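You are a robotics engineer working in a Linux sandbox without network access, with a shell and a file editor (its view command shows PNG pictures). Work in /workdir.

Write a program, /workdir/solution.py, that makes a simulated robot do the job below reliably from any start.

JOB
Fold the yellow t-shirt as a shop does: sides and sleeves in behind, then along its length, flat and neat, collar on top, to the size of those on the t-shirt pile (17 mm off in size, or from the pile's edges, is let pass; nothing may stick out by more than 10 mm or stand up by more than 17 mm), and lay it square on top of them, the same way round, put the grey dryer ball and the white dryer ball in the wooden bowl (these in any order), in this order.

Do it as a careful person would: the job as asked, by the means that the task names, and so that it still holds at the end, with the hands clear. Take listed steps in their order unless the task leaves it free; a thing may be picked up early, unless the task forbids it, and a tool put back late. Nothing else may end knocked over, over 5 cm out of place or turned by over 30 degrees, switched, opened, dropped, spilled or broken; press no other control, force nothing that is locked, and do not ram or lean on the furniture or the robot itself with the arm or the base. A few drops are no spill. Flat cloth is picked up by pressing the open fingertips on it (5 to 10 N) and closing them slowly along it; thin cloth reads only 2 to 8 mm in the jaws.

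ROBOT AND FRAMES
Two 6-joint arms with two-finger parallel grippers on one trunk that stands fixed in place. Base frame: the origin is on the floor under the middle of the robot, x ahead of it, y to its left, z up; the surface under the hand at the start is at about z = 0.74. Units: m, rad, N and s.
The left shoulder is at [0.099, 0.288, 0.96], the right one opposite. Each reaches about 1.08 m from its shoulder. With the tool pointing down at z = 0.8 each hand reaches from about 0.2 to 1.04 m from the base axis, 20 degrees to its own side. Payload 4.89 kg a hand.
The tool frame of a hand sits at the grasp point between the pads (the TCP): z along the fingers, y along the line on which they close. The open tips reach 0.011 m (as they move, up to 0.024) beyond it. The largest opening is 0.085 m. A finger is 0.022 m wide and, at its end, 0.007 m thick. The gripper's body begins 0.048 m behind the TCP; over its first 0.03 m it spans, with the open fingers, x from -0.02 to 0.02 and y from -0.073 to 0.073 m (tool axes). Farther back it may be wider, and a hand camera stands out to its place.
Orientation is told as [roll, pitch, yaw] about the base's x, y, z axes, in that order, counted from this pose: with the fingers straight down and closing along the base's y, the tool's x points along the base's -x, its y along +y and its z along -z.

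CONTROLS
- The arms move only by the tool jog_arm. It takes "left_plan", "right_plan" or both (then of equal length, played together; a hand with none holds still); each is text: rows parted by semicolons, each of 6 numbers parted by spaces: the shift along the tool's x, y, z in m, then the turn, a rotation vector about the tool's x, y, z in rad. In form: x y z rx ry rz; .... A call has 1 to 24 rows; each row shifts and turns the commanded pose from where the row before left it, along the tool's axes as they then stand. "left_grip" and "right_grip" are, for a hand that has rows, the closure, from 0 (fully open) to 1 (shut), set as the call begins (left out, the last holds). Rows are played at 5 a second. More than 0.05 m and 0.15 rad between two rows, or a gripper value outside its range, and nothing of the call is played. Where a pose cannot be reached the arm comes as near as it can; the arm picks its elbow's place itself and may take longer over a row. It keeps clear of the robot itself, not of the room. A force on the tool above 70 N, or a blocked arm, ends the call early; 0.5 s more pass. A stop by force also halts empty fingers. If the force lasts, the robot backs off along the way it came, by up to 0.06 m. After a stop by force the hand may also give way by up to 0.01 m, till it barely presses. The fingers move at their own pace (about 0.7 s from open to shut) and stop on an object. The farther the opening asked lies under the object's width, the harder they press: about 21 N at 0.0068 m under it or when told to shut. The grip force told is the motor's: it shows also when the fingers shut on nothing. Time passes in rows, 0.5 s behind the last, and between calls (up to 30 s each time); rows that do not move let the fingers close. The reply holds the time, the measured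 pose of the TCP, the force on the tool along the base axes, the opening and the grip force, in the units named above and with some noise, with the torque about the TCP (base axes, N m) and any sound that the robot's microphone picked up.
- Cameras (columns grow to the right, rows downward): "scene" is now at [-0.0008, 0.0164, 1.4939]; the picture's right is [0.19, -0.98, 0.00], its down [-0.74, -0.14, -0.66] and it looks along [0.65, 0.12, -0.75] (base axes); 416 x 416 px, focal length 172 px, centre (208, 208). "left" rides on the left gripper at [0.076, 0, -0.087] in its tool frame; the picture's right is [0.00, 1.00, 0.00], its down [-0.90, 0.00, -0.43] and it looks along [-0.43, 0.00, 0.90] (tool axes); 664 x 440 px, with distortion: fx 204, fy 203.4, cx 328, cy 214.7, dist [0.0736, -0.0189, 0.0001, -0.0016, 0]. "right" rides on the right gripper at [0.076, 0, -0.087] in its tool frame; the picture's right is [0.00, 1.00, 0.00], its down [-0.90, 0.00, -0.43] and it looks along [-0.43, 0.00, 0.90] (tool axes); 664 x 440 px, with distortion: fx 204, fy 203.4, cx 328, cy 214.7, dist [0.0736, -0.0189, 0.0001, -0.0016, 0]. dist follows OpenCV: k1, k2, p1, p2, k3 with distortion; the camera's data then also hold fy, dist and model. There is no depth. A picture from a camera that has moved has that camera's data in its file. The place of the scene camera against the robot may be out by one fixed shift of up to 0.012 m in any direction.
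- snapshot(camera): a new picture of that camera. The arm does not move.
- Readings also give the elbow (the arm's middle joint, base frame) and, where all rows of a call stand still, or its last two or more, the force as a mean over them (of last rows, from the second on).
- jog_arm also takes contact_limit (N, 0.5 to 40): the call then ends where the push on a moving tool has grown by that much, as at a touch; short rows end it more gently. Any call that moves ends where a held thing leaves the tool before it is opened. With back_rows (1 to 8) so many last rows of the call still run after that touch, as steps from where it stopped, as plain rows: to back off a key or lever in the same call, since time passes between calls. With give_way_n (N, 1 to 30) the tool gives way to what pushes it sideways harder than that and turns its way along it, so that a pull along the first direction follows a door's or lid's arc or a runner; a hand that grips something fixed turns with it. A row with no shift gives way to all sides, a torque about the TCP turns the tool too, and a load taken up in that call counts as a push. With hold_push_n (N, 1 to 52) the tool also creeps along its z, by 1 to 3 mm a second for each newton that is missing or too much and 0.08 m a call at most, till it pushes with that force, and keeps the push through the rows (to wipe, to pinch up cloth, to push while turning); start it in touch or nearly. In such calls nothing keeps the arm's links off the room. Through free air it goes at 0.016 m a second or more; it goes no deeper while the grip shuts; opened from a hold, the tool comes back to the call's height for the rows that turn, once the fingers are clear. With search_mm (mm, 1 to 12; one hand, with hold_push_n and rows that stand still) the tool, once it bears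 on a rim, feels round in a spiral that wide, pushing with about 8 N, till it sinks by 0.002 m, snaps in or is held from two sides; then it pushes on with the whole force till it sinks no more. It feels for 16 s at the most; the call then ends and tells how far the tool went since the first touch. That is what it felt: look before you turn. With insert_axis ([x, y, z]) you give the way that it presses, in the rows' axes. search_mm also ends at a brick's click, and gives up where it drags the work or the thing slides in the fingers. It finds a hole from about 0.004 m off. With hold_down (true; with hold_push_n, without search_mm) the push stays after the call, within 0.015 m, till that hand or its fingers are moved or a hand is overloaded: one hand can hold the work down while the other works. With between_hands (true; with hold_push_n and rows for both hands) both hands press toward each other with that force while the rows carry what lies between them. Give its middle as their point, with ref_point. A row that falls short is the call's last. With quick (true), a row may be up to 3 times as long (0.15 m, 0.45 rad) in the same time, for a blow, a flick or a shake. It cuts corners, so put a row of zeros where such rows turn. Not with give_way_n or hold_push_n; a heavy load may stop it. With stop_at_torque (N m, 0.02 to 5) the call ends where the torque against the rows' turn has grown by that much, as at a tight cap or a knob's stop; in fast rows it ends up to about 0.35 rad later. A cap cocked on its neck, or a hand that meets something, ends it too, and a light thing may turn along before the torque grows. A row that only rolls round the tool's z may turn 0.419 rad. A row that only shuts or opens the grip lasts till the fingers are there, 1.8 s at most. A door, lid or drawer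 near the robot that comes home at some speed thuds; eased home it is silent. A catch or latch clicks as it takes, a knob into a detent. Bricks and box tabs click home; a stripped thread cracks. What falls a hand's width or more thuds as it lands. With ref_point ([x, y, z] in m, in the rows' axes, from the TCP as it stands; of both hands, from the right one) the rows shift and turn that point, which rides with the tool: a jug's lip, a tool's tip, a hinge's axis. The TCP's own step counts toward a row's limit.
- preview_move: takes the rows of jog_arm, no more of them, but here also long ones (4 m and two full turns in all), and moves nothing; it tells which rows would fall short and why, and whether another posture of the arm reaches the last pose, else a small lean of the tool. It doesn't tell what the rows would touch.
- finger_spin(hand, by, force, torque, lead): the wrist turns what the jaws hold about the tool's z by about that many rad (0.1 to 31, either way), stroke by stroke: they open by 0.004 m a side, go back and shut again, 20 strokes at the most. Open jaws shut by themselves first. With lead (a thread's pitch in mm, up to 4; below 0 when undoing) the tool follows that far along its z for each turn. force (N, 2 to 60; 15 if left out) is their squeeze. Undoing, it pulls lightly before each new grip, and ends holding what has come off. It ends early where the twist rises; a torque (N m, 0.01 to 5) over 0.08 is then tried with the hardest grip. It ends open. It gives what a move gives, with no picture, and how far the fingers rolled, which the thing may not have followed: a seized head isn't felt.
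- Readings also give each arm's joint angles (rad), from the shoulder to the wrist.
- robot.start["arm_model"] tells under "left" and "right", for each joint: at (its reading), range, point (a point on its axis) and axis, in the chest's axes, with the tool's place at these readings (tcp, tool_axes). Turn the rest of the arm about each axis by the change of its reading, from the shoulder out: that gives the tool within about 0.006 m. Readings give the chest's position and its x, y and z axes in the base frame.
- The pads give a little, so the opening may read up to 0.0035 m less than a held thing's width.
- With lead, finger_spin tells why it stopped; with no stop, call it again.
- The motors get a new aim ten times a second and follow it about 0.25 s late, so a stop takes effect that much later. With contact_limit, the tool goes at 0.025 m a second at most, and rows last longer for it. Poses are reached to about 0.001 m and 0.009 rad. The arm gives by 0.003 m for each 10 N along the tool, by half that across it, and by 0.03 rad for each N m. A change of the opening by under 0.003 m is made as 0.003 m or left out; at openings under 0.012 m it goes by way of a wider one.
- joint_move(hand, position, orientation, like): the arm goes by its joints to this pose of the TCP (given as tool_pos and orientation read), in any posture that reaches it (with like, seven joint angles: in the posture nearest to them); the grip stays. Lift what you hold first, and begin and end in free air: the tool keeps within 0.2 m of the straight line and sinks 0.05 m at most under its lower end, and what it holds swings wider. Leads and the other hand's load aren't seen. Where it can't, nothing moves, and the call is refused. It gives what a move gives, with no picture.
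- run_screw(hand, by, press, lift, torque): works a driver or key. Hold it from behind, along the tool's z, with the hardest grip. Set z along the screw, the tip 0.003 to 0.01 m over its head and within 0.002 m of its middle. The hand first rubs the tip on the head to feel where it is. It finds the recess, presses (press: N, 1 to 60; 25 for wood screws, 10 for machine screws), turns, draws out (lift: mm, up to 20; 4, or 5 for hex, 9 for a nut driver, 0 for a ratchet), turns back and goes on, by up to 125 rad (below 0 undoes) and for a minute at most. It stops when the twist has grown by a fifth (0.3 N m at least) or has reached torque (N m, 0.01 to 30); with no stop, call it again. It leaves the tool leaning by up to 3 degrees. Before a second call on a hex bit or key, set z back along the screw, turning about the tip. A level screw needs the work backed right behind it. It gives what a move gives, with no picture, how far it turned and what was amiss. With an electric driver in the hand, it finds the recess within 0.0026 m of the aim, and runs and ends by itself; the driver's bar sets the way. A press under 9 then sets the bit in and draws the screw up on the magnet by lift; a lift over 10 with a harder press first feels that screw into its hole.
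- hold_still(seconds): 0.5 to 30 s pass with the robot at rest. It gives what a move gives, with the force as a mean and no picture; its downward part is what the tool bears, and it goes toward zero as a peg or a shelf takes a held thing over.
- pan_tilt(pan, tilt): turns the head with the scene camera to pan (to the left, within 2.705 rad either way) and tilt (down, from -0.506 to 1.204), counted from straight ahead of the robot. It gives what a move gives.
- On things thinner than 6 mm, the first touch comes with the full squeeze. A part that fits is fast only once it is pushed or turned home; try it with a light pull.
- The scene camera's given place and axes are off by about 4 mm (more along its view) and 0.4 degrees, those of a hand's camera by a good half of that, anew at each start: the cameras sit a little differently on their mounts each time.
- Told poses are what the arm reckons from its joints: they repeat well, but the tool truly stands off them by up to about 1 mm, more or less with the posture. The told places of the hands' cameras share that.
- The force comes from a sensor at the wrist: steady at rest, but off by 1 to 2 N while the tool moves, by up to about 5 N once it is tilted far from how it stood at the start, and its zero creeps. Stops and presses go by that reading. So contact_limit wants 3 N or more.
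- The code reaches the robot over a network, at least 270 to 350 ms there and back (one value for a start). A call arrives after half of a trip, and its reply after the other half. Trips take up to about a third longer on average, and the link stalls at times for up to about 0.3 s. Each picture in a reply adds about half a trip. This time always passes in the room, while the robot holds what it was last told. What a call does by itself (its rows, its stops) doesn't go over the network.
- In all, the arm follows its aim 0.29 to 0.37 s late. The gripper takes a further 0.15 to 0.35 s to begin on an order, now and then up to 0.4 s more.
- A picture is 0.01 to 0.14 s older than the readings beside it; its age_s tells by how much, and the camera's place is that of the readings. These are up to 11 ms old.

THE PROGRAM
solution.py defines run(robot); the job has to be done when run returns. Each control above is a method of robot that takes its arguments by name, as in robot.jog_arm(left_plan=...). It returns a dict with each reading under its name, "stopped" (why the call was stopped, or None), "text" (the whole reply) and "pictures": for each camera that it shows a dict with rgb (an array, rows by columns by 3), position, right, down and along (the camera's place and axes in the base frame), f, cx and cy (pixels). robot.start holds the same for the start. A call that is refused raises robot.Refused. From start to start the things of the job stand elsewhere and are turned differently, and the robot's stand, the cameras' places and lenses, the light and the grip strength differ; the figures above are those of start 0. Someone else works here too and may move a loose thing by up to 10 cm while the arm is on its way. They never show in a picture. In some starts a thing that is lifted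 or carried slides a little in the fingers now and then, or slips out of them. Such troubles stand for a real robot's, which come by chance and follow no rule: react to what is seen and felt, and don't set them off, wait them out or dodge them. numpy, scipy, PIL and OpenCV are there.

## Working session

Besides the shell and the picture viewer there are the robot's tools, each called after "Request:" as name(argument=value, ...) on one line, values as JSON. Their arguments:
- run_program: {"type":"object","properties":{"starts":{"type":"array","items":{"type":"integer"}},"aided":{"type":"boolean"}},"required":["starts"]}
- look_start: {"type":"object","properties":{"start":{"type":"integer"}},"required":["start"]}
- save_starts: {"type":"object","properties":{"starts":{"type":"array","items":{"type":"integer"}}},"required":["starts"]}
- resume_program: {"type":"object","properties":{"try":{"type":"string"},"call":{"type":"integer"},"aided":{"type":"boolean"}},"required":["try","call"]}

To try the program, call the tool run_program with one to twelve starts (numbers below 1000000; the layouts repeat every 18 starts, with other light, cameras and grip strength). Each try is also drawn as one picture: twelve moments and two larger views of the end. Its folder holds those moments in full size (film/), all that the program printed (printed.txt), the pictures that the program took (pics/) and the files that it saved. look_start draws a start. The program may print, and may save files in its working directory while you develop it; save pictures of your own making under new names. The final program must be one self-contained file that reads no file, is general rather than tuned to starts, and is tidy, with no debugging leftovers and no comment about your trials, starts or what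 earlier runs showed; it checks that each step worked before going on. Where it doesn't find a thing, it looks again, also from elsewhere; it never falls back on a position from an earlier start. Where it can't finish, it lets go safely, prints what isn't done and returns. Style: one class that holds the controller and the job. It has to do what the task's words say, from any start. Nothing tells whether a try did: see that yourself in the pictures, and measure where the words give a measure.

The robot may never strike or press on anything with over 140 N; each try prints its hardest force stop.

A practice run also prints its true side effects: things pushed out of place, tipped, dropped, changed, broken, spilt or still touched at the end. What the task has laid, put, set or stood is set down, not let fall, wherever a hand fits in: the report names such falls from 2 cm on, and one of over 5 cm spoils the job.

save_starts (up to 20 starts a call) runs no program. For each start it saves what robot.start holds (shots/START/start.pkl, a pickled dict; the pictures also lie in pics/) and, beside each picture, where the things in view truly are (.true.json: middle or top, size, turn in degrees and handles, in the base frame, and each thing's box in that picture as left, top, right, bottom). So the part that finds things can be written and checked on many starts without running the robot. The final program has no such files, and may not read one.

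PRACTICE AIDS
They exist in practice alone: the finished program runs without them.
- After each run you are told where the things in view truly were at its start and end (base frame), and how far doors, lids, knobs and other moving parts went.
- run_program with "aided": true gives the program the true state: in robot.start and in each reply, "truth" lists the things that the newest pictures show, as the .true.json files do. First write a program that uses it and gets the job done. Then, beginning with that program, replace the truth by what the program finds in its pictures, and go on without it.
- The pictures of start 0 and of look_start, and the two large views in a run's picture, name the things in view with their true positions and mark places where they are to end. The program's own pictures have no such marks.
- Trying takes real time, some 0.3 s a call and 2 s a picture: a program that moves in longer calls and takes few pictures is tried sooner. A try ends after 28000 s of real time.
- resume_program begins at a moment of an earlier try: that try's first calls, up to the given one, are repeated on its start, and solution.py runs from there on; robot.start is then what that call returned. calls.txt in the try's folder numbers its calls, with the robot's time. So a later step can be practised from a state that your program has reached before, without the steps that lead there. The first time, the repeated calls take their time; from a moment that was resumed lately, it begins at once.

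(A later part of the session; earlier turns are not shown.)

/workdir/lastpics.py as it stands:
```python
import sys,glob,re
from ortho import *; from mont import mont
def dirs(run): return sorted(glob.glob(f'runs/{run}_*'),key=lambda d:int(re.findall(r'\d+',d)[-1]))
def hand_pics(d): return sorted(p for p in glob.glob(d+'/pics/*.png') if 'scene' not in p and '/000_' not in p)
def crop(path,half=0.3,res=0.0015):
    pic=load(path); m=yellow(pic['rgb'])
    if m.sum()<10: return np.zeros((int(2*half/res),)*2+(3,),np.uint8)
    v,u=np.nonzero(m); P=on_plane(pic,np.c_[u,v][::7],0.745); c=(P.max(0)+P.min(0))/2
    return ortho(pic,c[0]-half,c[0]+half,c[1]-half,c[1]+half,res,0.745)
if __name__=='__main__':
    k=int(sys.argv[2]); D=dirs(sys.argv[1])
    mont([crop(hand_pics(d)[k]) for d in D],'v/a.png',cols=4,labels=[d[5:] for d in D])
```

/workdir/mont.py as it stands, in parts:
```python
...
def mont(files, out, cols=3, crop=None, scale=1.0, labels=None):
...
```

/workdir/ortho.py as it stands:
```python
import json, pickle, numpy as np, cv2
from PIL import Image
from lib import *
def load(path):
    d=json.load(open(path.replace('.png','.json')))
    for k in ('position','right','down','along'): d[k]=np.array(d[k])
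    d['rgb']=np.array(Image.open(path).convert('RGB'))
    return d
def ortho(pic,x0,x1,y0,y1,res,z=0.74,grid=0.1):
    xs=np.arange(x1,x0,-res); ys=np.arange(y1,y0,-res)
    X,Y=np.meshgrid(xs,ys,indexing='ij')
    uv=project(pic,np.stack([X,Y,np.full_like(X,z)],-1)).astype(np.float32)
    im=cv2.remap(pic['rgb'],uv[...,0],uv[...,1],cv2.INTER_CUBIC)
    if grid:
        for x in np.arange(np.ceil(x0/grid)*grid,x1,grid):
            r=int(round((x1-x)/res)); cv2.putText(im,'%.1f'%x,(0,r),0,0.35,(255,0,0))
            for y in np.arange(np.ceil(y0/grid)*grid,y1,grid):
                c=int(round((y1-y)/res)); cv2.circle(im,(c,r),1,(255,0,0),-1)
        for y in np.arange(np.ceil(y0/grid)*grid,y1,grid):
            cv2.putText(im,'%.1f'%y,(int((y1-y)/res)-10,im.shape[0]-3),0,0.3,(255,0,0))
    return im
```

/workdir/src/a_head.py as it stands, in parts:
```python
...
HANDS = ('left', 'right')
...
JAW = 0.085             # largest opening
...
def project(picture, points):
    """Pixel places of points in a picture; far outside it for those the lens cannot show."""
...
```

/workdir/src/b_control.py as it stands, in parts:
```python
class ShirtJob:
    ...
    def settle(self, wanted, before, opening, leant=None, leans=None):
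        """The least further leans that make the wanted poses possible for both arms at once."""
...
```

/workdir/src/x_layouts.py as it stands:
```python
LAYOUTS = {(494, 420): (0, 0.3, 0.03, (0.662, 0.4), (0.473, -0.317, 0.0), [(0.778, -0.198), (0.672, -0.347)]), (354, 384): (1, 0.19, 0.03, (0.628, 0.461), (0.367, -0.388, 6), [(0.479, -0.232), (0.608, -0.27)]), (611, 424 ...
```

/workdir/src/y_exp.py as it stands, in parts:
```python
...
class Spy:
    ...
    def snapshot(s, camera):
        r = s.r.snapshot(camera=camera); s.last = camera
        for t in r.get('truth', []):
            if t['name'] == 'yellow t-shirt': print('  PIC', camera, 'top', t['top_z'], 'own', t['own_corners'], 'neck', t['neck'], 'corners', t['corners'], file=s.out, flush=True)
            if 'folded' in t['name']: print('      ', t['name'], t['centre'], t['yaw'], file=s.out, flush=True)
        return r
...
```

Request:
run_program(starts=[12,13,14,15,16,17,25,31,34,35,19,20], aided=true)

```text
start 12: the program ran to its end; ended at 17 s after 14 calls; force stops 0; side effects: none; picture: runs/017_start12/film.png
truly, at the start (base frame, m): yellow t-shirt middle [0.477, 0.449, 0.766], its own corners (two of the hem, then the upper outer ends) [[0.496, 0.446, 0.741], [0.452, 0.497, 0.741], [0.424, 0.528, 0.745], [0.555, 0.389, 0.741]], the middle of its top edge [0.456, 0.562, 0.741], 24% lying open; grey dryer ball middle [0.694, -0.265, 0.765], turned -92.0 degrees; bowl top [0.694, 0.431, 0.746], turned -115.0 degrees; white dryer ball middle [0.758, -0.379, 0.765], turned -70.0 degrees; wooden bowl middle [0.694, 0.431, 0.763], turned -115.0 degrees; folded blue t-shirt middle [0.456, -0.371, 0.771], turned -90.0 degrees; folded green t-shirt middle [0.455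, -0.38, 0.75], turned -93.0 degrees; laundry whitener box middle [0.94, 0.65, 0.825], turned -84.0 degrees
truly, at the end (base frame, m): yellow t-shirt middle [0.477, 0.449, 0.766], its own corners (two of the hem, then the upper outer ends) [[0.496, 0.446, 0.741], [0.452, 0.497, 0.741], [0.424, 0.528, 0.745], [0.555, 0.389, 0.741]], the middle of its top edge [0.456, 0.562, 0.741], 24% lying open; grey dryer ball middle [0.694, -0.265, 0.765], turned -92.0 degrees; bowl top [0.694, 0.431, 0.746], turned -115.0 degrees; white dryer ball middle [0.758, -0.379, 0.765], turned -70.0 degrees; wooden bowl middle [0.694, 0.431, 0.763], turned -115.0 degrees; laundry whitener box middle [0.94, 0.65, 0.825], turned -84.0 degrees; folded blue t-shirt middle [0.456, -0.371, 0.771], turned -90.0 degrees; folded green t-shirt middle [0.455, -0.38, 0.75], turned -93.0 degrees

start 13: the program ran to its end; ended at 17 s after 14 calls; force stops 0; side effects: none; picture: runs/017_start13/film.png
truly, at the start (base frame, m): yellow t-shirt middle [0.61, -0.05, 0.766], its own corners (two of the hem, then the upper outer ends) [[0.626, -0.058, 0.741], [0.599, 0.003, 0.741], [0.58, 0.041, 0.745], [0.668, -0.13, 0.741]], the middle of its top edge [0.621, 0.065, 0.741], 24% lying open; grey dryer ball middle [0.812, -0.723, 0.765], turned -58.0 degrees; bowl top [0.851, 0.019, 0.746], turned -88.0 degrees; white dryer ball middle [0.809, -0.824, 0.765], turned -102.0 degrees; wooden bowl middle [0.851, 0.019, 0.763], turned -88.0 degrees
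truly, at the end (base frame, m): yellow t-shirt middle [0.61, -0.05, 0.766], its own corners (two of the hem, then the upper outer ends) [[0.626, -0.058, 0.741], [0.599, 0.003, 0.741], [0.58, 0.041, 0.745], [0.668, -0.13, 0.741]], the middle of its top edge [0.621, 0.065, 0.741], 24% lying open; grey dryer ball middle [0.812, -0.723, 0.765], turned -58.0 degrees; bowl top [0.851, 0.019, 0.746], turned -88.0 degrees; white dryer ball middle [0.809, -0.824, 0.765], turned -102.0 degrees; wooden bowl middle [0.851, 0.019, 0.763], turned -88.0 degrees; laundry whitener box middle [1.09, 0.2, 0.825], turned -84.0 degrees

start 14: the program ran to its end; ended at 19 s after 14 calls; force stops 0; side effects: none; picture: runs/017_start14/film.png
truly, at the start (base frame, m): yellow t-shirt middle [0.616, 0.309, 0.766], its own corners (two of the hem, then the upper outer ends) [[0.632, 0.299, 0.741], [0.61, 0.362, 0.741], [0.595, 0.401, 0.745], [0.667, 0.224, 0.741]], the middle of its top edge [0.638, 0.422, 0.741], 23% lying open; grey dryer ball middle [0.788, -0.236, 0.765], turned -67.0 degrees; bowl top [0.839, 0.501, 0.746], turned -117.0 degrees; white dryer ball middle [0.906, -0.439, 0.765], turned -108.0 degrees; wooden bowl middle [0.839, 0.501, 0.763], turned -117.0 degrees; folded blue t-shirt middle [0.623, -0.435, 0.771], turned -94.0 degrees; folded green t-shirt middle [0.621, -0.447, 0.75], turned -96.0 degrees
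truly, at the end (base frame, m): yellow t-shirt middle [0.616, 0.309, 0.766], its own corners (two of the hem, then the upper outer ends) [[0.632, 0.299, 0.741], [0.61, 0.362, 0.741], [0.595, 0.401, 0.745], [0.667, 0.224, 0.741]], the middle of its top edge [0.638, 0.422, 0.741], 23% lying open; grey dryer ball middle [0.788, -0.236, 0.765], turned -67.0 degrees; bowl top [0.839, 0.501, 0.746], turned -117.0 degrees; white dryer ball middle [0.906, -0.439, 0.765], turned -108.0 degrees; wooden bowl middle [0.839, 0.501, 0.763], turned -117.0 degrees; laundry whitener box middle [1.09, 0.6, 0.825], turned -84.0 degrees; folded blue t-shirt middle [0.623, -0.435, 0.771], turned -94.0 degrees; folded green t-shirt middle [0.621, -0.447, 0.75], turned -96.0 degrees

start 15: the program ran to its end; ended at 15 s after 14 calls; force stops 0; side effects: none; picture: runs/017_start15/film.png
truly, at the start (base frame, m): yellow t-shirt middle [0.473, 0.453, 0.766], its own corners (two of the hem, then the upper outer ends) [[0.492, 0.453, 0.741], [0.441, 0.496, 0.741], [0.409, 0.523, 0.745], [0.56, 0.405, 0.741]], the middle of its top edge [0.435, 0.562, 0.741], 24% lying open; grey dryer ball middle [0.725, -0.271, 0.765], turned -83.0 degrees; bowl top [0.678, 0.358, 0.746], turned -57.0 degrees; white dryer ball middle [0.676, -0.406, 0.765], turned -60.0 degrees; wooden bowl middle [0.678, 0.358, 0.763], turned -57.0 degrees; folded blue t-shirt middle [0.457, -0.317, 0.771], turned -89.0 degrees; folded green t-shirt middle [0.456, -0.325, 0.75], turned -92.0 degrees
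truly, at the end (base frame, m): yellow t-shirt middle [0.473, 0.453, 0.766], its own corners (two of the hem, then the upper outer ends) [[0.492, 0.453, 0.741], [0.441, 0.496, 0.741], [0.409, 0.523, 0.745], [0.56, 0.405, 0.741]], the middle of its top edge [0.435, 0.562, 0.741], 24% lying open; grey dryer ball middle [0.725, -0.271, 0.765], turned -83.0 degrees; bowl top [0.678, 0.358, 0.746], turned -57.0 degrees; white dryer ball middle [0.676, -0.406, 0.765], turned -60.0 degrees; wooden bowl middle [0.678, 0.358, 0.763], turned -57.0 degrees; folded blue t-shirt middle [0.457, -0.317, 0.771], turned -89.0 degrees; folded green t-shirt middle [0.456, -0.325, 0.75], turned -92.0 degrees; laundry whitener box middle [0.94, 0.65, 0.825], turned -84.0 degrees

start 16: the program ran to its end; ended at 17 s after 14 calls; force stops 0; side effects: none; picture: runs/017_start16/film.png
truly, at the start (base frame, m): yellow t-shirt middle [0.545, 0.489, 0.766], its own corners (two of the hem, then the upper outer ends) [[0.563, 0.482, 0.741], [0.529, 0.54, 0.741], [0.508, 0.576, 0.745], [0.611, 0.415, 0.741]], the middle of its top edge [0.546, 0.604, 0.741], 24% lying open; grey dryer ball middle [0.84, -0.097, 0.765], turned -98.0 degrees; bowl top [0.742, 0.362, 0.746], turned -67.0 degrees; white dryer ball middle [0.728, -0.309, 0.765], turned -83.0 degrees; folded blue t-shirt middle [0.516, -0.314, 0.771], turned -90.0 degrees; folded green t-shirt middle [0.515, -0.324, 0.75], turned -93.0 degrees; wooden bowl middle [0.742, 0.362, 0.763], turned -67.0 degrees
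truly, at the end (base frame, m): yellow t-shirt middle [0.545, 0.489, 0.766], its own corners (two of the hem, then the upper outer ends) [[0.563, 0.482, 0.741], [0.529, 0.54, 0.741], [0.508, 0.576, 0.745], [0.611, 0.415, 0.741]], the middle of its top edge [0.546, 0.604, 0.741], 24% lying open; grey dryer ball middle [0.84, -0.097, 0.765], turned -98.0 degrees; bowl top [0.742, 0.362, 0.746], turned -67.0 degrees; white dryer ball middle [0.728, -0.309, 0.765], turned -83.0 degrees; wooden bowl middle [0.742, 0.362, 0.763], turned -67.0 degrees; folded blue t-shirt middle [0.516, -0.314, 0.771], turned -90.0 degrees; folded green t-shirt middle [0.515, -0.324, 0.75], turned -93.0 degrees; laundry whitener box middle [0.99, 0.7, 0.825], turned -84.0 degrees

start 17: the program ran to its end; ended at 17 s after 14 calls; force stops 0; side effects: none; picture: runs/017_start17/film.png
truly, at the start (base frame, m): yellow t-shirt middle [0.735, 0.302, 0.766], its own corners (two of the hem, then the upper outer ends) [[0.752, 0.294, 0.741], [0.723, 0.354, 0.741], [0.703, 0.392, 0.745], [0.795, 0.224, 0.741]], the middle of its top edge [0.743, 0.417, 0.741], 24% lying open; grey dryer ball middle [0.923, -0.341, 0.765], turned -56.0 degrees; bowl top [0.96, 0.426, 0.746], turned -104.0 degrees; white dryer ball middle [0.916, -0.441, 0.765], turned -103.0 degrees; folded blue t-shirt middle [0.723, -0.332, 0.771], turned -93.0 degrees; folded green t-shirt middle [0.721, -0.344, 0.75], turned -96.0 degrees
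truly, at the end (base frame, m): yellow t-shirt middle [0.735, 0.302, 0.766], its own corners (two of the hem, then the upper outer ends) [[0.752, 0.294, 0.741], [0.723, 0.354, 0.741], [0.703, 0.392, 0.745], [0.795, 0.224, 0.741]], the middle of its top edge [0.743, 0.417, 0.741], 24% lying open; grey dryer ball middle [0.923, -0.341, 0.765], turned -56.0 degrees; bowl top [0.96, 0.426, 0.746], turned -104.0 degrees; white dryer ball middle [0.916, -0.441, 0.765], turned -103.0 degrees; wooden bowl middle [0.96, 0.426, 0.763], turned -104.0 degrees; folded blue t-shirt middle [0.723, -0.332, 0.771], turned -93.0 degrees; folded green t-shirt middle [0.721, -0.344, 0.75], turned -96.0 degrees; laundry whitener box middle [1.19, 0.6, 0.825], turned -84.0 degrees

start 25: the program ran to its end; ended at 17 s after 13 calls; force stops 0; side effects: none; picture: runs/017_start25/film.png
truly, at the start (base frame, m): yellow t-shirt middle [0.409, 0.011, 0.766], its own corners (two of the hem, then the upper outer ends) [[0.428, 0.007, 0.741], [0.386, 0.059, 0.741], [0.359, 0.092, 0.745], [0.485, -0.052, 0.741]], the middle of its top edge [0.393, 0.125, 0.741], 24% lying open; grey dryer ball middle [0.721, -0.731, 0.765], turned -97.0 degrees; bowl top [0.577, 0.045, 0.746], turned -90.0 degrees; white dryer ball middle [0.624, -0.74, 0.765], turned -127.0 degrees; wooden bowl middle [0.577, 0.045, 0.763], turned -90.0 degrees; folded blue t-shirt middle [0.419, -0.775, 0.771], turned -78.0 degrees; folded green t-shirt middle [0.421, -0.777, 0.75], turned -80.0 degrees
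truly, at the end (base frame, m): yellow t-shirt middle [0.409, 0.011, 0.766], its own corners (two of the hem, then the upper outer ends) [[0.428, 0.007, 0.741], [0.386, 0.059, 0.741], [0.359, 0.092, 0.745], [0.485, -0.052, 0.741]], the middle of its top edge [0.393, 0.125, 0.741], 24% lying open; grey dryer ball middle [0.721, -0.731, 0.765], turned -97.0 degrees; bowl top [0.577, 0.045, 0.746], turned -90.0 degrees; white dryer ball middle [0.624, -0.74, 0.765], turned -127.0 degrees; wooden bowl middle [0.577, 0.045, 0.763], turned -90.0 degrees; laundry whitener box middle [0.89, 0.2, 0.825], turned -84.0 degrees
stopped in row 8 (left hand): the arm was blocked (forearm on something outside); the commanded pose is now the measured one

start 31: the program ran to its end; ended at 19 s after 14 calls; force stops 0; side effects: none; picture: runs/017_start31/film.png
truly, at the start (base frame, m): yellow t-shirt middle [0.61, -0.05, 0.766], its own corners (two of the hem, then the upper outer ends) [[0.626, -0.058, 0.741], [0.599, 0.002, 0.741], [0.58, 0.041, 0.745], [0.668, -0.13, 0.741]], the middle of its top edge [0.621, 0.065, 0.741], 24% lying open; grey dryer ball middle [0.812, -0.723, 0.765], turned -58.0 degrees; bowl top [0.851, 0.019, 0.746], turned -88.0 degrees; white dryer ball middle [0.808, -0.824, 0.765], turned -102.0 degrees; folded blue t-shirt middle [0.605, -0.811, 0.771], turned -88.0 degrees; folded green t-shirt middle [0.604, -0.818, 0.75], turned -91.0 degrees; wooden bowl middle [0.851, 0.019, 0.763], turned -88.0 degrees
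truly, at the end (base frame, m): yellow t-shirt middle [0.61, -0.05, 0.766], its own corners (two of the hem, then the upper outer ends) [[0.626, -0.058, 0.741], [0.599, 0.002, 0.741], [0.58, 0.041, 0.745], [0.668, -0.13, 0.741]], the middle of its top edge [0.621, 0.065, 0.741], 24% lying open; grey dryer ball middle [0.812, -0.723, 0.765], turned -58.0 degrees; bowl top [0.851, 0.019, 0.746], turned -88.0 degrees; white dryer ball middle [0.808, -0.824, 0.765], turned -102.0 degrees; wooden bowl middle [0.851, 0.019, 0.763], turned -88.0 degrees; laundry whitener box middle [1.09, 0.2, 0.825], turned -84.0 degrees

start 34: the program ran to its end; ended at 17 s after 14 calls; force stops 0; side effects: none; picture: runs/017_start34/film.png
truly, at the start (base frame, m): yellow t-shirt middle [0.545, 0.489, 0.766], its own corners (two of the hem, then the upper outer ends) [[0.563, 0.482, 0.741], [0.529, 0.54, 0.741], [0.508, 0.576, 0.745], [0.611, 0.415, 0.741]], the middle of its top edge [0.546, 0.604, 0.741], 24% lying open; grey dryer ball middle [0.84, -0.097, 0.765], turned -98.0 degrees; bowl top [0.742, 0.362, 0.746], turned -67.0 degrees; white dryer ball middle [0.728, -0.309, 0.765], turned -83.0 degrees; wooden bowl middle [0.742, 0.362, 0.763], turned -67.0 degrees; folded blue t-shirt middle [0.516, -0.314, 0.771], turned -90.0 degrees; folded green t-shirt middle [0.515, -0.324, 0.75], turned -93.0 degrees
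truly, at the end (base frame, m): yellow t-shirt middle [0.545, 0.489, 0.766], its own corners (two of the hem, then the upper outer ends) [[0.563, 0.482, 0.741], [0.529, 0.54, 0.741], [0.508, 0.576, 0.745], [0.611, 0.415, 0.741]], the middle of its top edge [0.546, 0.604, 0.741], 24% lying open; grey dryer ball middle [0.84, -0.097, 0.765], turned -98.0 degrees; bowl top [0.742, 0.362, 0.746], turned -67.0 degrees; white dryer ball middle [0.728, -0.309, 0.765], turned -83.0 degrees; wooden bowl middle [0.742, 0.362, 0.763], turned -67.0 degrees; folded blue t-shirt middle [0.516, -0.314, 0.771], turned -90.0 degrees; folded green t-shirt middle [0.515, -0.324, 0.75], turned -93.0 degrees; laundry whitener box middle [0.99, 0.7, 0.825], turned -84.0 degrees

start 35: the program ran to its end; ended at 18 s after 14 calls; force stops 0; side effects: none; picture: runs/017_start35/film.png
truly, at the start (base frame, m): yellow t-shirt middle [0.735, 0.302, 0.766], its own corners (two of the hem, then the upper outer ends) [[0.752, 0.294, 0.741], [0.723, 0.354, 0.741], [0.703, 0.392, 0.745], [0.795, 0.224, 0.741]], the middle of its top edge [0.743, 0.417, 0.741], 24% lying open; grey dryer ball middle [0.923, -0.341, 0.765], turned -56.0 degrees; bowl top [0.96, 0.426, 0.746], turned -104.0 degrees; white dryer ball middle [0.916, -0.441, 0.765], turned -103.0 degrees
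truly, at the end (base frame, m): yellow t-shirt middle [0.735, 0.302, 0.766], its own corners (two of the hem, then the upper outer ends) [[0.752, 0.294, 0.741], [0.723, 0.354, 0.741], [0.703, 0.392, 0.745], [0.795, 0.224, 0.741]], the middle of its top edge [0.743, 0.417, 0.741], 24% lying open; grey dryer ball middle [0.923, -0.341, 0.765], turned -56.0 degrees; bowl top [0.96, 0.426, 0.746], turned -104.0 degrees; white dryer ball middle [0.916, -0.441, 0.765], turned -103.0 degrees; wooden bowl middle [0.96, 0.426, 0.763], turned -104.0 degrees; laundry whitener box middle [1.19, 0.6, 0.825], turned -84.0 degrees; folded blue t-shirt middle [0.723, -0.332, 0.771], turned -93.0 degrees; folded green t-shirt middle [0.721, -0.344, 0.75], turned -96.0 degrees

start 19: the program ran to its end; ended at 16 s after 14 calls; force stops 0; side effects: none; picture: runs/017_start19/film.png
truly, at the start (base frame, m): yellow t-shirt middle [0.354, 0.384, 0.766], its own corners (two of the hem, then the upper outer ends) [[0.369, 0.373, 0.741], [0.354, 0.438, 0.741], [0.345, 0.479, 0.745], [0.394, 0.294, 0.741]], the middle of its top edge [0.389, 0.494, 0.741], 23% lying open; grey dryer ball middle [0.479, -0.232, 0.765], turned -78.0 degrees; bowl top [0.628, 0.461, 0.746], turned -64.0 degrees; white dryer ball middle [0.608, -0.27, 0.765], turned -88.0 degrees; wooden bowl middle [0.628, 0.461, 0.763], turned -64.0 degrees; laundry whitener box middle [0.84, 0.65, 0.825], turned -84.0 degrees
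truly, at the end (base frame, m): yellow t-shirt middle [0.354, 0.384, 0.766], its own corners (two of the hem, then the upper outer ends) [[0.369, 0.373, 0.741], [0.354, 0.438, 0.741], [0.345, 0.479, 0.745], [0.394, 0.294, 0.741]], the middle of its top edge [0.389, 0.494, 0.741], 23% lying open; grey dryer ball middle [0.479, -0.232, 0.765], turned -78.0 degrees; bowl top [0.628, 0.461, 0.746], turned -64.0 degrees; white dryer ball middle [0.608, -0.27, 0.765], turned -88.0 degrees; wooden bowl middle [0.628, 0.461, 0.763], turned -64.0 degrees; laundry whitener box middle [0.84, 0.65, 0.825], turned -84.0 degrees; folded blue t-shirt middle [0.367, -0.388, 0.771], turned -84.0 degrees; folded green t-shirt middle [0.369, -0.393, 0.75], turned -86.0 degrees

start 20: the program ran to its end; ended at 17 s after 14 calls; force stops 0; side effects: none; picture: runs/017_start20/film.png
truly, at the start (base frame, m): yellow t-shirt middle [0.611, 0.424, 0.766], its own corners (two of the hem, then the upper outer ends) [[0.629, 0.421, 0.741], [0.584, 0.47, 0.741], [0.555, 0.501, 0.745], [0.691, 0.366, 0.741]], the middle of its top edge [0.586, 0.536, 0.741], 24% lying open; grey dryer ball middle [0.925, -0.195, 0.765], turned -117.0 degrees; bowl top [0.843, 0.452, 0.746], turned -94.0 degrees; white dryer ball middle [0.864, -0.4, 0.765], turned -64.0 degrees; folded blue t-shirt middle [0.606, -0.427, 0.771], turned -84.0 degrees; folded green t-shirt middle [0.608, -0.432, 0.75], turned -87.0 degrees; wooden bowl middle [0.843, 0.452, 0.763], turned -94.0 degrees
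truly, at the end (base frame, m): yellow t-shirt middle [0.611, 0.424, 0.766], its own corners (two of the hem, then the upper outer ends) [[0.629, 0.421, 0.741], [0.584, 0.47, 0.741], [0.555, 0.501, 0.745], [0.691, 0.366, 0.741]], the middle of its top edge [0.586, 0.536, 0.741], 24% lying open; grey dryer ball middle [0.925, -0.195, 0.765], turned -117.0 degrees; bowl top [0.843, 0.452, 0.746], turned -94.0 degrees; white dryer ball middle [0.864, -0.4, 0.765], turned -64.0 degrees; wooden bowl middle [0.843, 0.452, 0.763], turned -94.0 degrees; laundry whitener box middle [1.09, 0.6, 0.825], turned -84.0 degrees; folded blue t-shirt middle [0.606, -0.427, 0.771], turned -84.0 degrees; folded green t-shirt middle [0.608, -0.432, 0.75], turned -87.0 degrees
```

```bash
cd /workdir; cat runs/016_start7/calls.txt | tail -3 | cut -c1-200; python3 -c "
from lastpics import *
ims=[];L=[]
for d in ('016_start5','016_start7','017_start35'):
    H=hand_pics('runs/'+d)
    for k in (0,1,2,3,4,6): ims.append(load(H[k])['rgb']); L.append(d+' %d'%k)
mont(ims,'v/a.png',cols=4,labels=L,scale=0.7)"
```

```text
11 13.2 s jog_arm
12 13.6 s snapshot
13 17.2 s jog_arm
```

View /workdir/v/a.png

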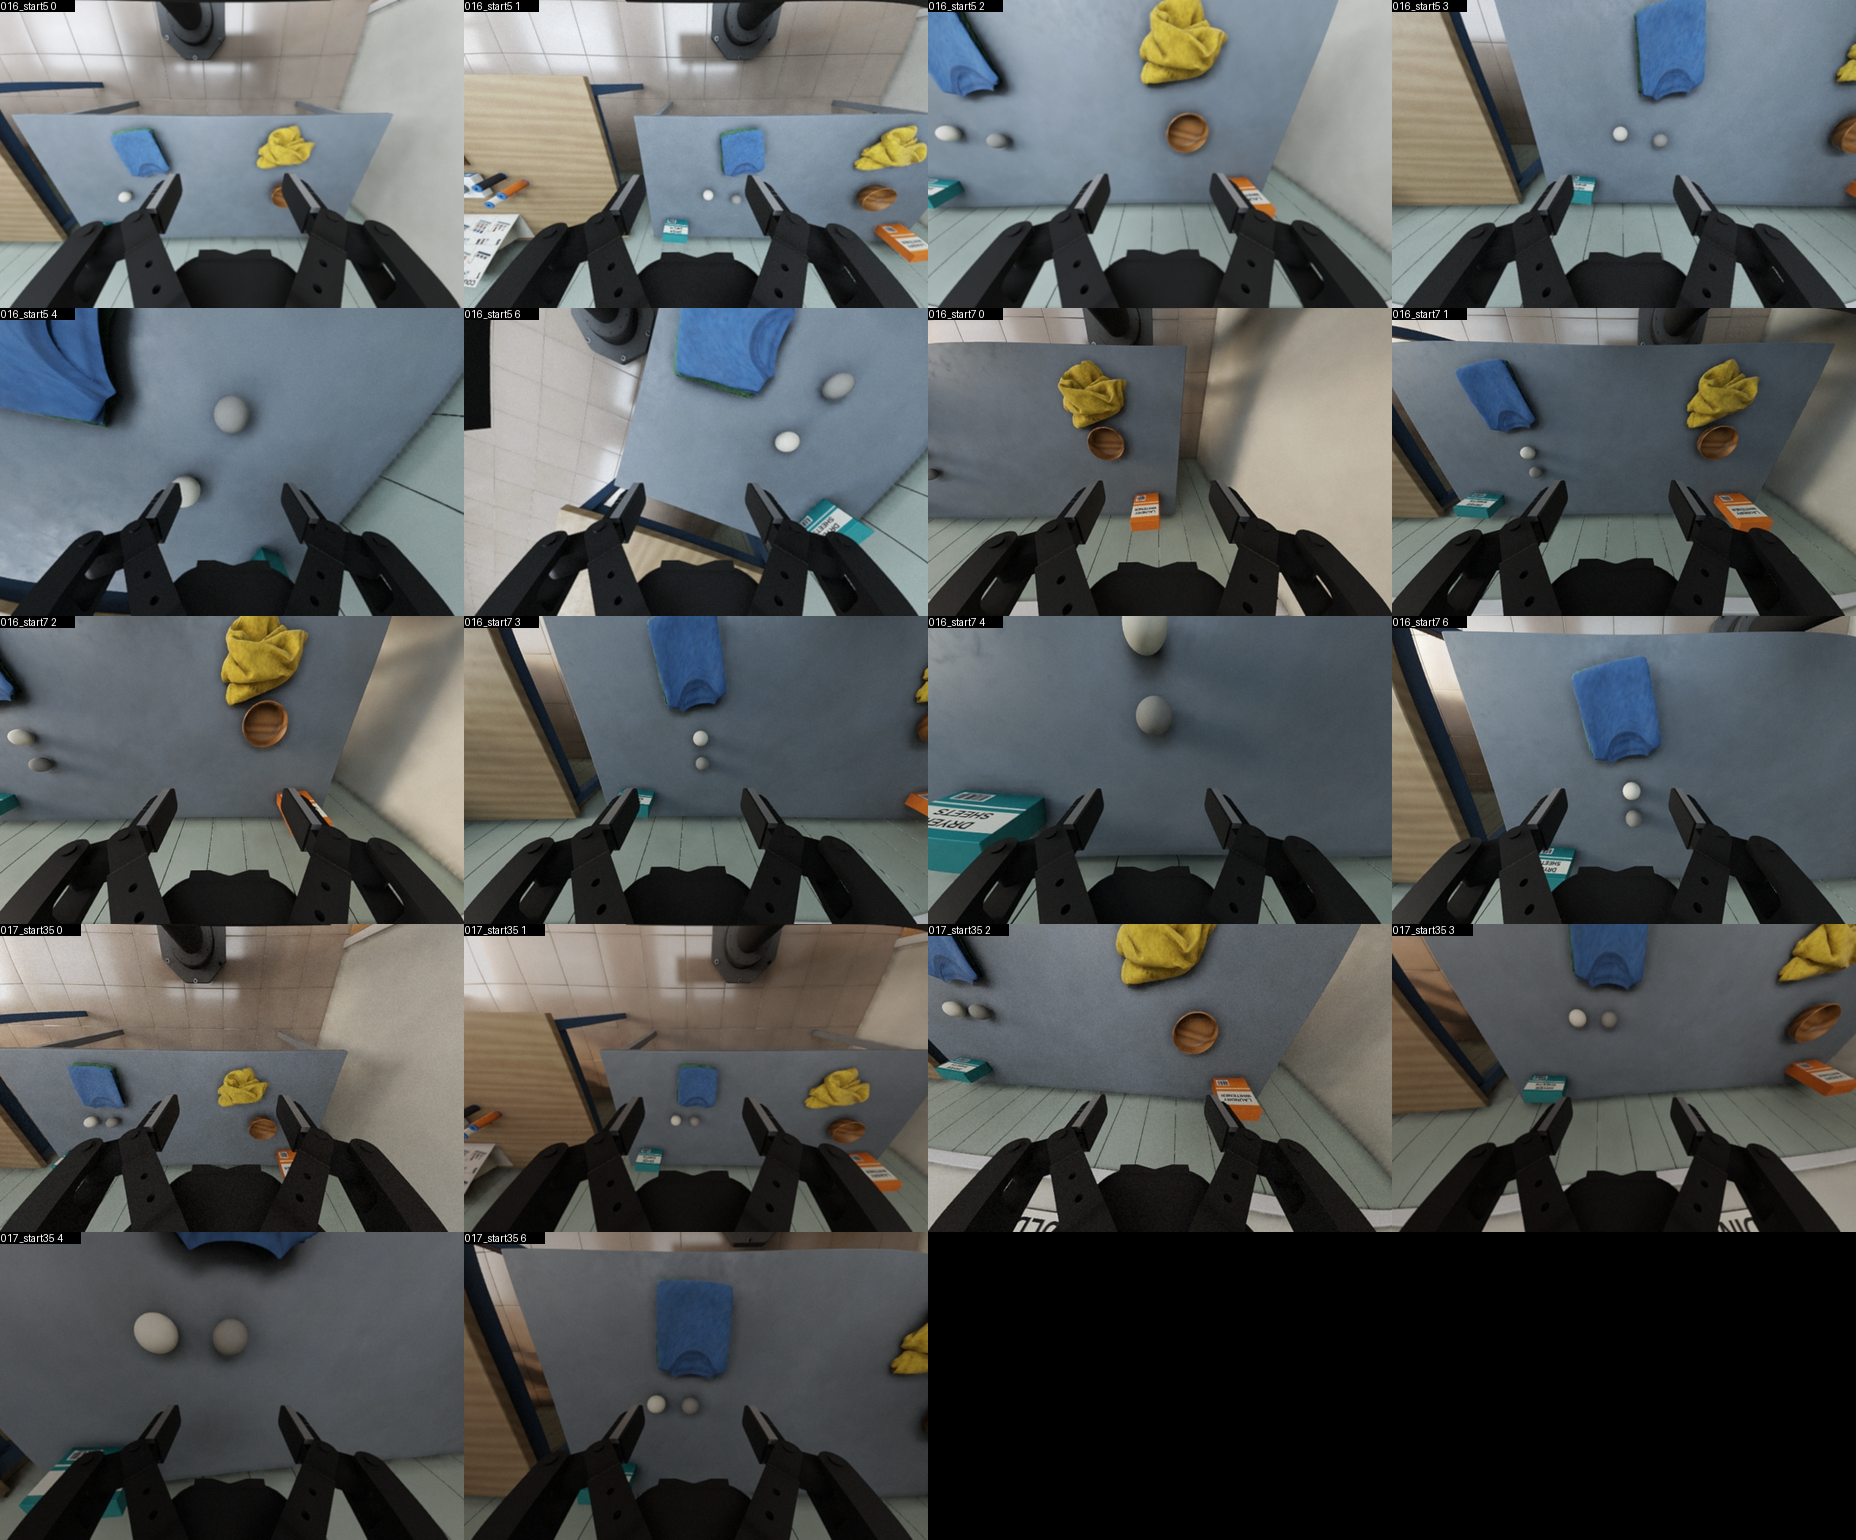

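```bash
cd /workdir; cat > tint.py <<'E'
from lastpics import *
import glob
def tint(rgb):
    l=np.log(cv2.GaussianBlur(rgb.astype(np.float32),(0,0),1.0)+4); return l[...,0]-l[...,2], l[...,1]-(l[...,0]+l[...,2])/2
ims=[];L=[]
for d in ('016_start5','016_start7','017_start35','016_start3','017_start16','016_start9'):
    H=hand_pics('runs/'+d)
    for k in (1,3,4):
        p=load(H[k]); a,b=tint(p['rgb']); ims.append(cv2.applyColorMap(np.uint8(np.clip((a+0.6)/1.0,0,1)*255),cv2.COLORMAP_JET)[:300,:,::-1].copy()); L.append(d+' %d'%k)
mont(ims,'v/a.png',cols=3,labels=L,scale=0.8)
E
python3 tint.py
```

```text
(no output)
```

View /workdir/v/a.png

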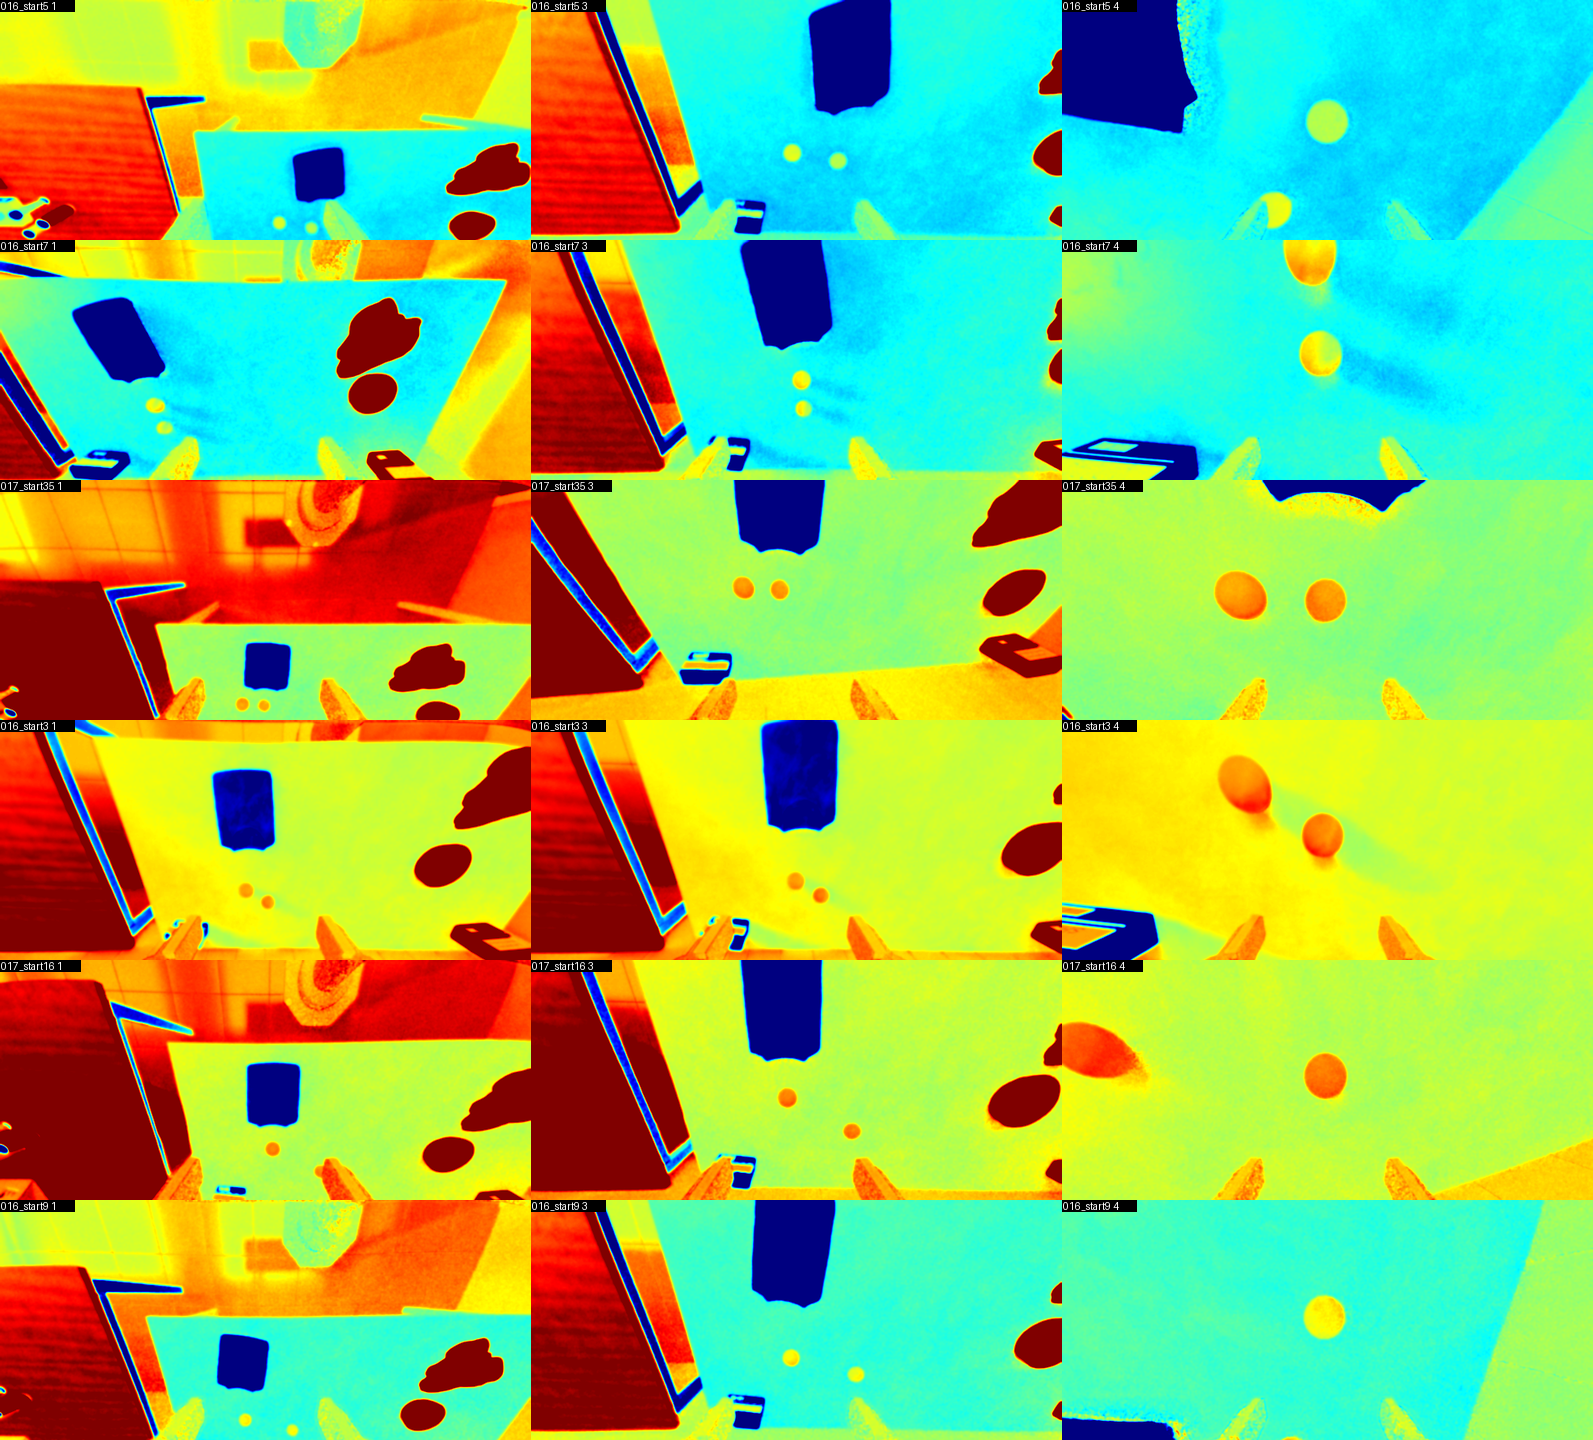

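```bash
cd /workdir; cat > src/c_things.py <<'E'

    # ---- Seeing the table and the things on it ----

    def overlook(self, x, ys, height):
        """Pictures from both hands, held high over the table."""
        goals = self.settle({hand: np.r_[x, y, self.table + height, 0, 0, 0] for hand, y in zip(HANDS, ys)}, self.aim, JAW)[0]
        self.travel(goals, JAW)
        return [self.robot.snapshot(camera=hand)['pictures'][hand] for hand in HANDS]

    def find_table(self, pictures):
        """Find the table's front edge and its ends: its top is bluer than the floor round it."""
        grid = np.stack(np.meshgrid(np.arange(0.05, 0.9, 0.004), np.arange(-1.4, 1.2, 0.004), [self.table], indexing='ij'), -1)[:, :, 0]
        xs, ys, ends = grid[:, 0, 0], grid[0, :, 1], []
        views = [sample(warmth(picture), picture, grid) for picture in pictures]
        profile = np.nanmedian(np.ma.filled(views[1][:, np.abs(ys + 0.35) < 0.25], 1.0), 1)
        front = xs[3:-3][np.argmax(np.minimum(profile[:-6] - profile[6:], 0.12) + 0.2 * np.minimum(profile[2:-4] - profile[4:-2], 0.3)
                                   - 0.05 * xs[3:-3])]
        for view, side in zip(views, (1, -1)):
            profile = np.ma.median(view[(xs > front + 0.01) & (xs < front + 0.05)], 0).filled(9.0)[::side]
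            middle = np.argmin(np.abs(ys[::side] + 0.2))
            off = uniform_filter1d((profile - np.median(profile[middle - 50:middle + 50]) > 0.12) * 1.0, 11) > 0.5
            ends.append(ys[::side][middle + np.argmax(off[middle:])])
        return front, ends
E
cat > thingsdev.py <<'E'
import sys,glob,json,time
from lastpics import *
exec(open('src/a_head.py').read()); exec(open('src/x_layouts.py').read())
from scipy.ndimage import uniform_filter1d
LAY={v[0]:v for v in LAYOUTS.values()}
def warmth(picture):
    level = np.log(cv2.GaussianBlur(picture['rgb'].astype(np.float32), (0, 0), 0.8) + 4)
    return level[..., 0] - level[..., 2]
def sample(field, picture, points):
    column, row = np.moveaxis(project(picture, points).astype(np.float32), -1, 0)
    clear = (column > 0) & (column < field.shape[1] - 1) & (row > 0) & (row < picture['cy'] + 0.16 * picture['f'])
    return np.where(clear, cv2.remap(field, column, row, cv2.INTER_LINEAR), np.nan)
import matplotlib; matplotlib.use('Agg')
E
python3 -c "import matplotlib" 2>&1 | tail -1; sed -i '$d' thingsdev.py
cat > t1.py <<'E'
from thingsdev import *
ims=[];L=[]
for d in dirs('016')+dirs('017'):
    n=int(re.findall(r'\d+',d)[-1]); H=hand_pics(d); 
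    grid = np.stack(np.meshgrid(np.arange(1.0, 0.05, -0.008), np.arange(1.2, -1.4, -0.008), [0.74], indexing='ij'), -1)[:, :, 0]
    v=[sample(warmth(load(H[k])),load(H[k]),grid) for k in (0,1)]
    ref=[np.nanmedian(a[(grid[...,0]>0.58)&(np.abs(grid[...,1]+0.1)<0.35)]) for a in v]
    m=np.where(grid[...,1]>-0.05,v[0]-ref[0],v[1]-ref[1])
    im=cv2.applyColorMap(np.uint8(np.clip((np.nan_to_num(m,nan=-1)+0.25)/0.5,0,1)*255),cv2.COLORMAP_JET)[...,::-1].copy(); ims.append(im); L.append(str(n))
mont(ims,'v/a.png',cols=4,labels=L,scale=1.3)
E
python3 t1.py
```

```text
ModuleNotFoundError: No module named 'matplotlib'
```

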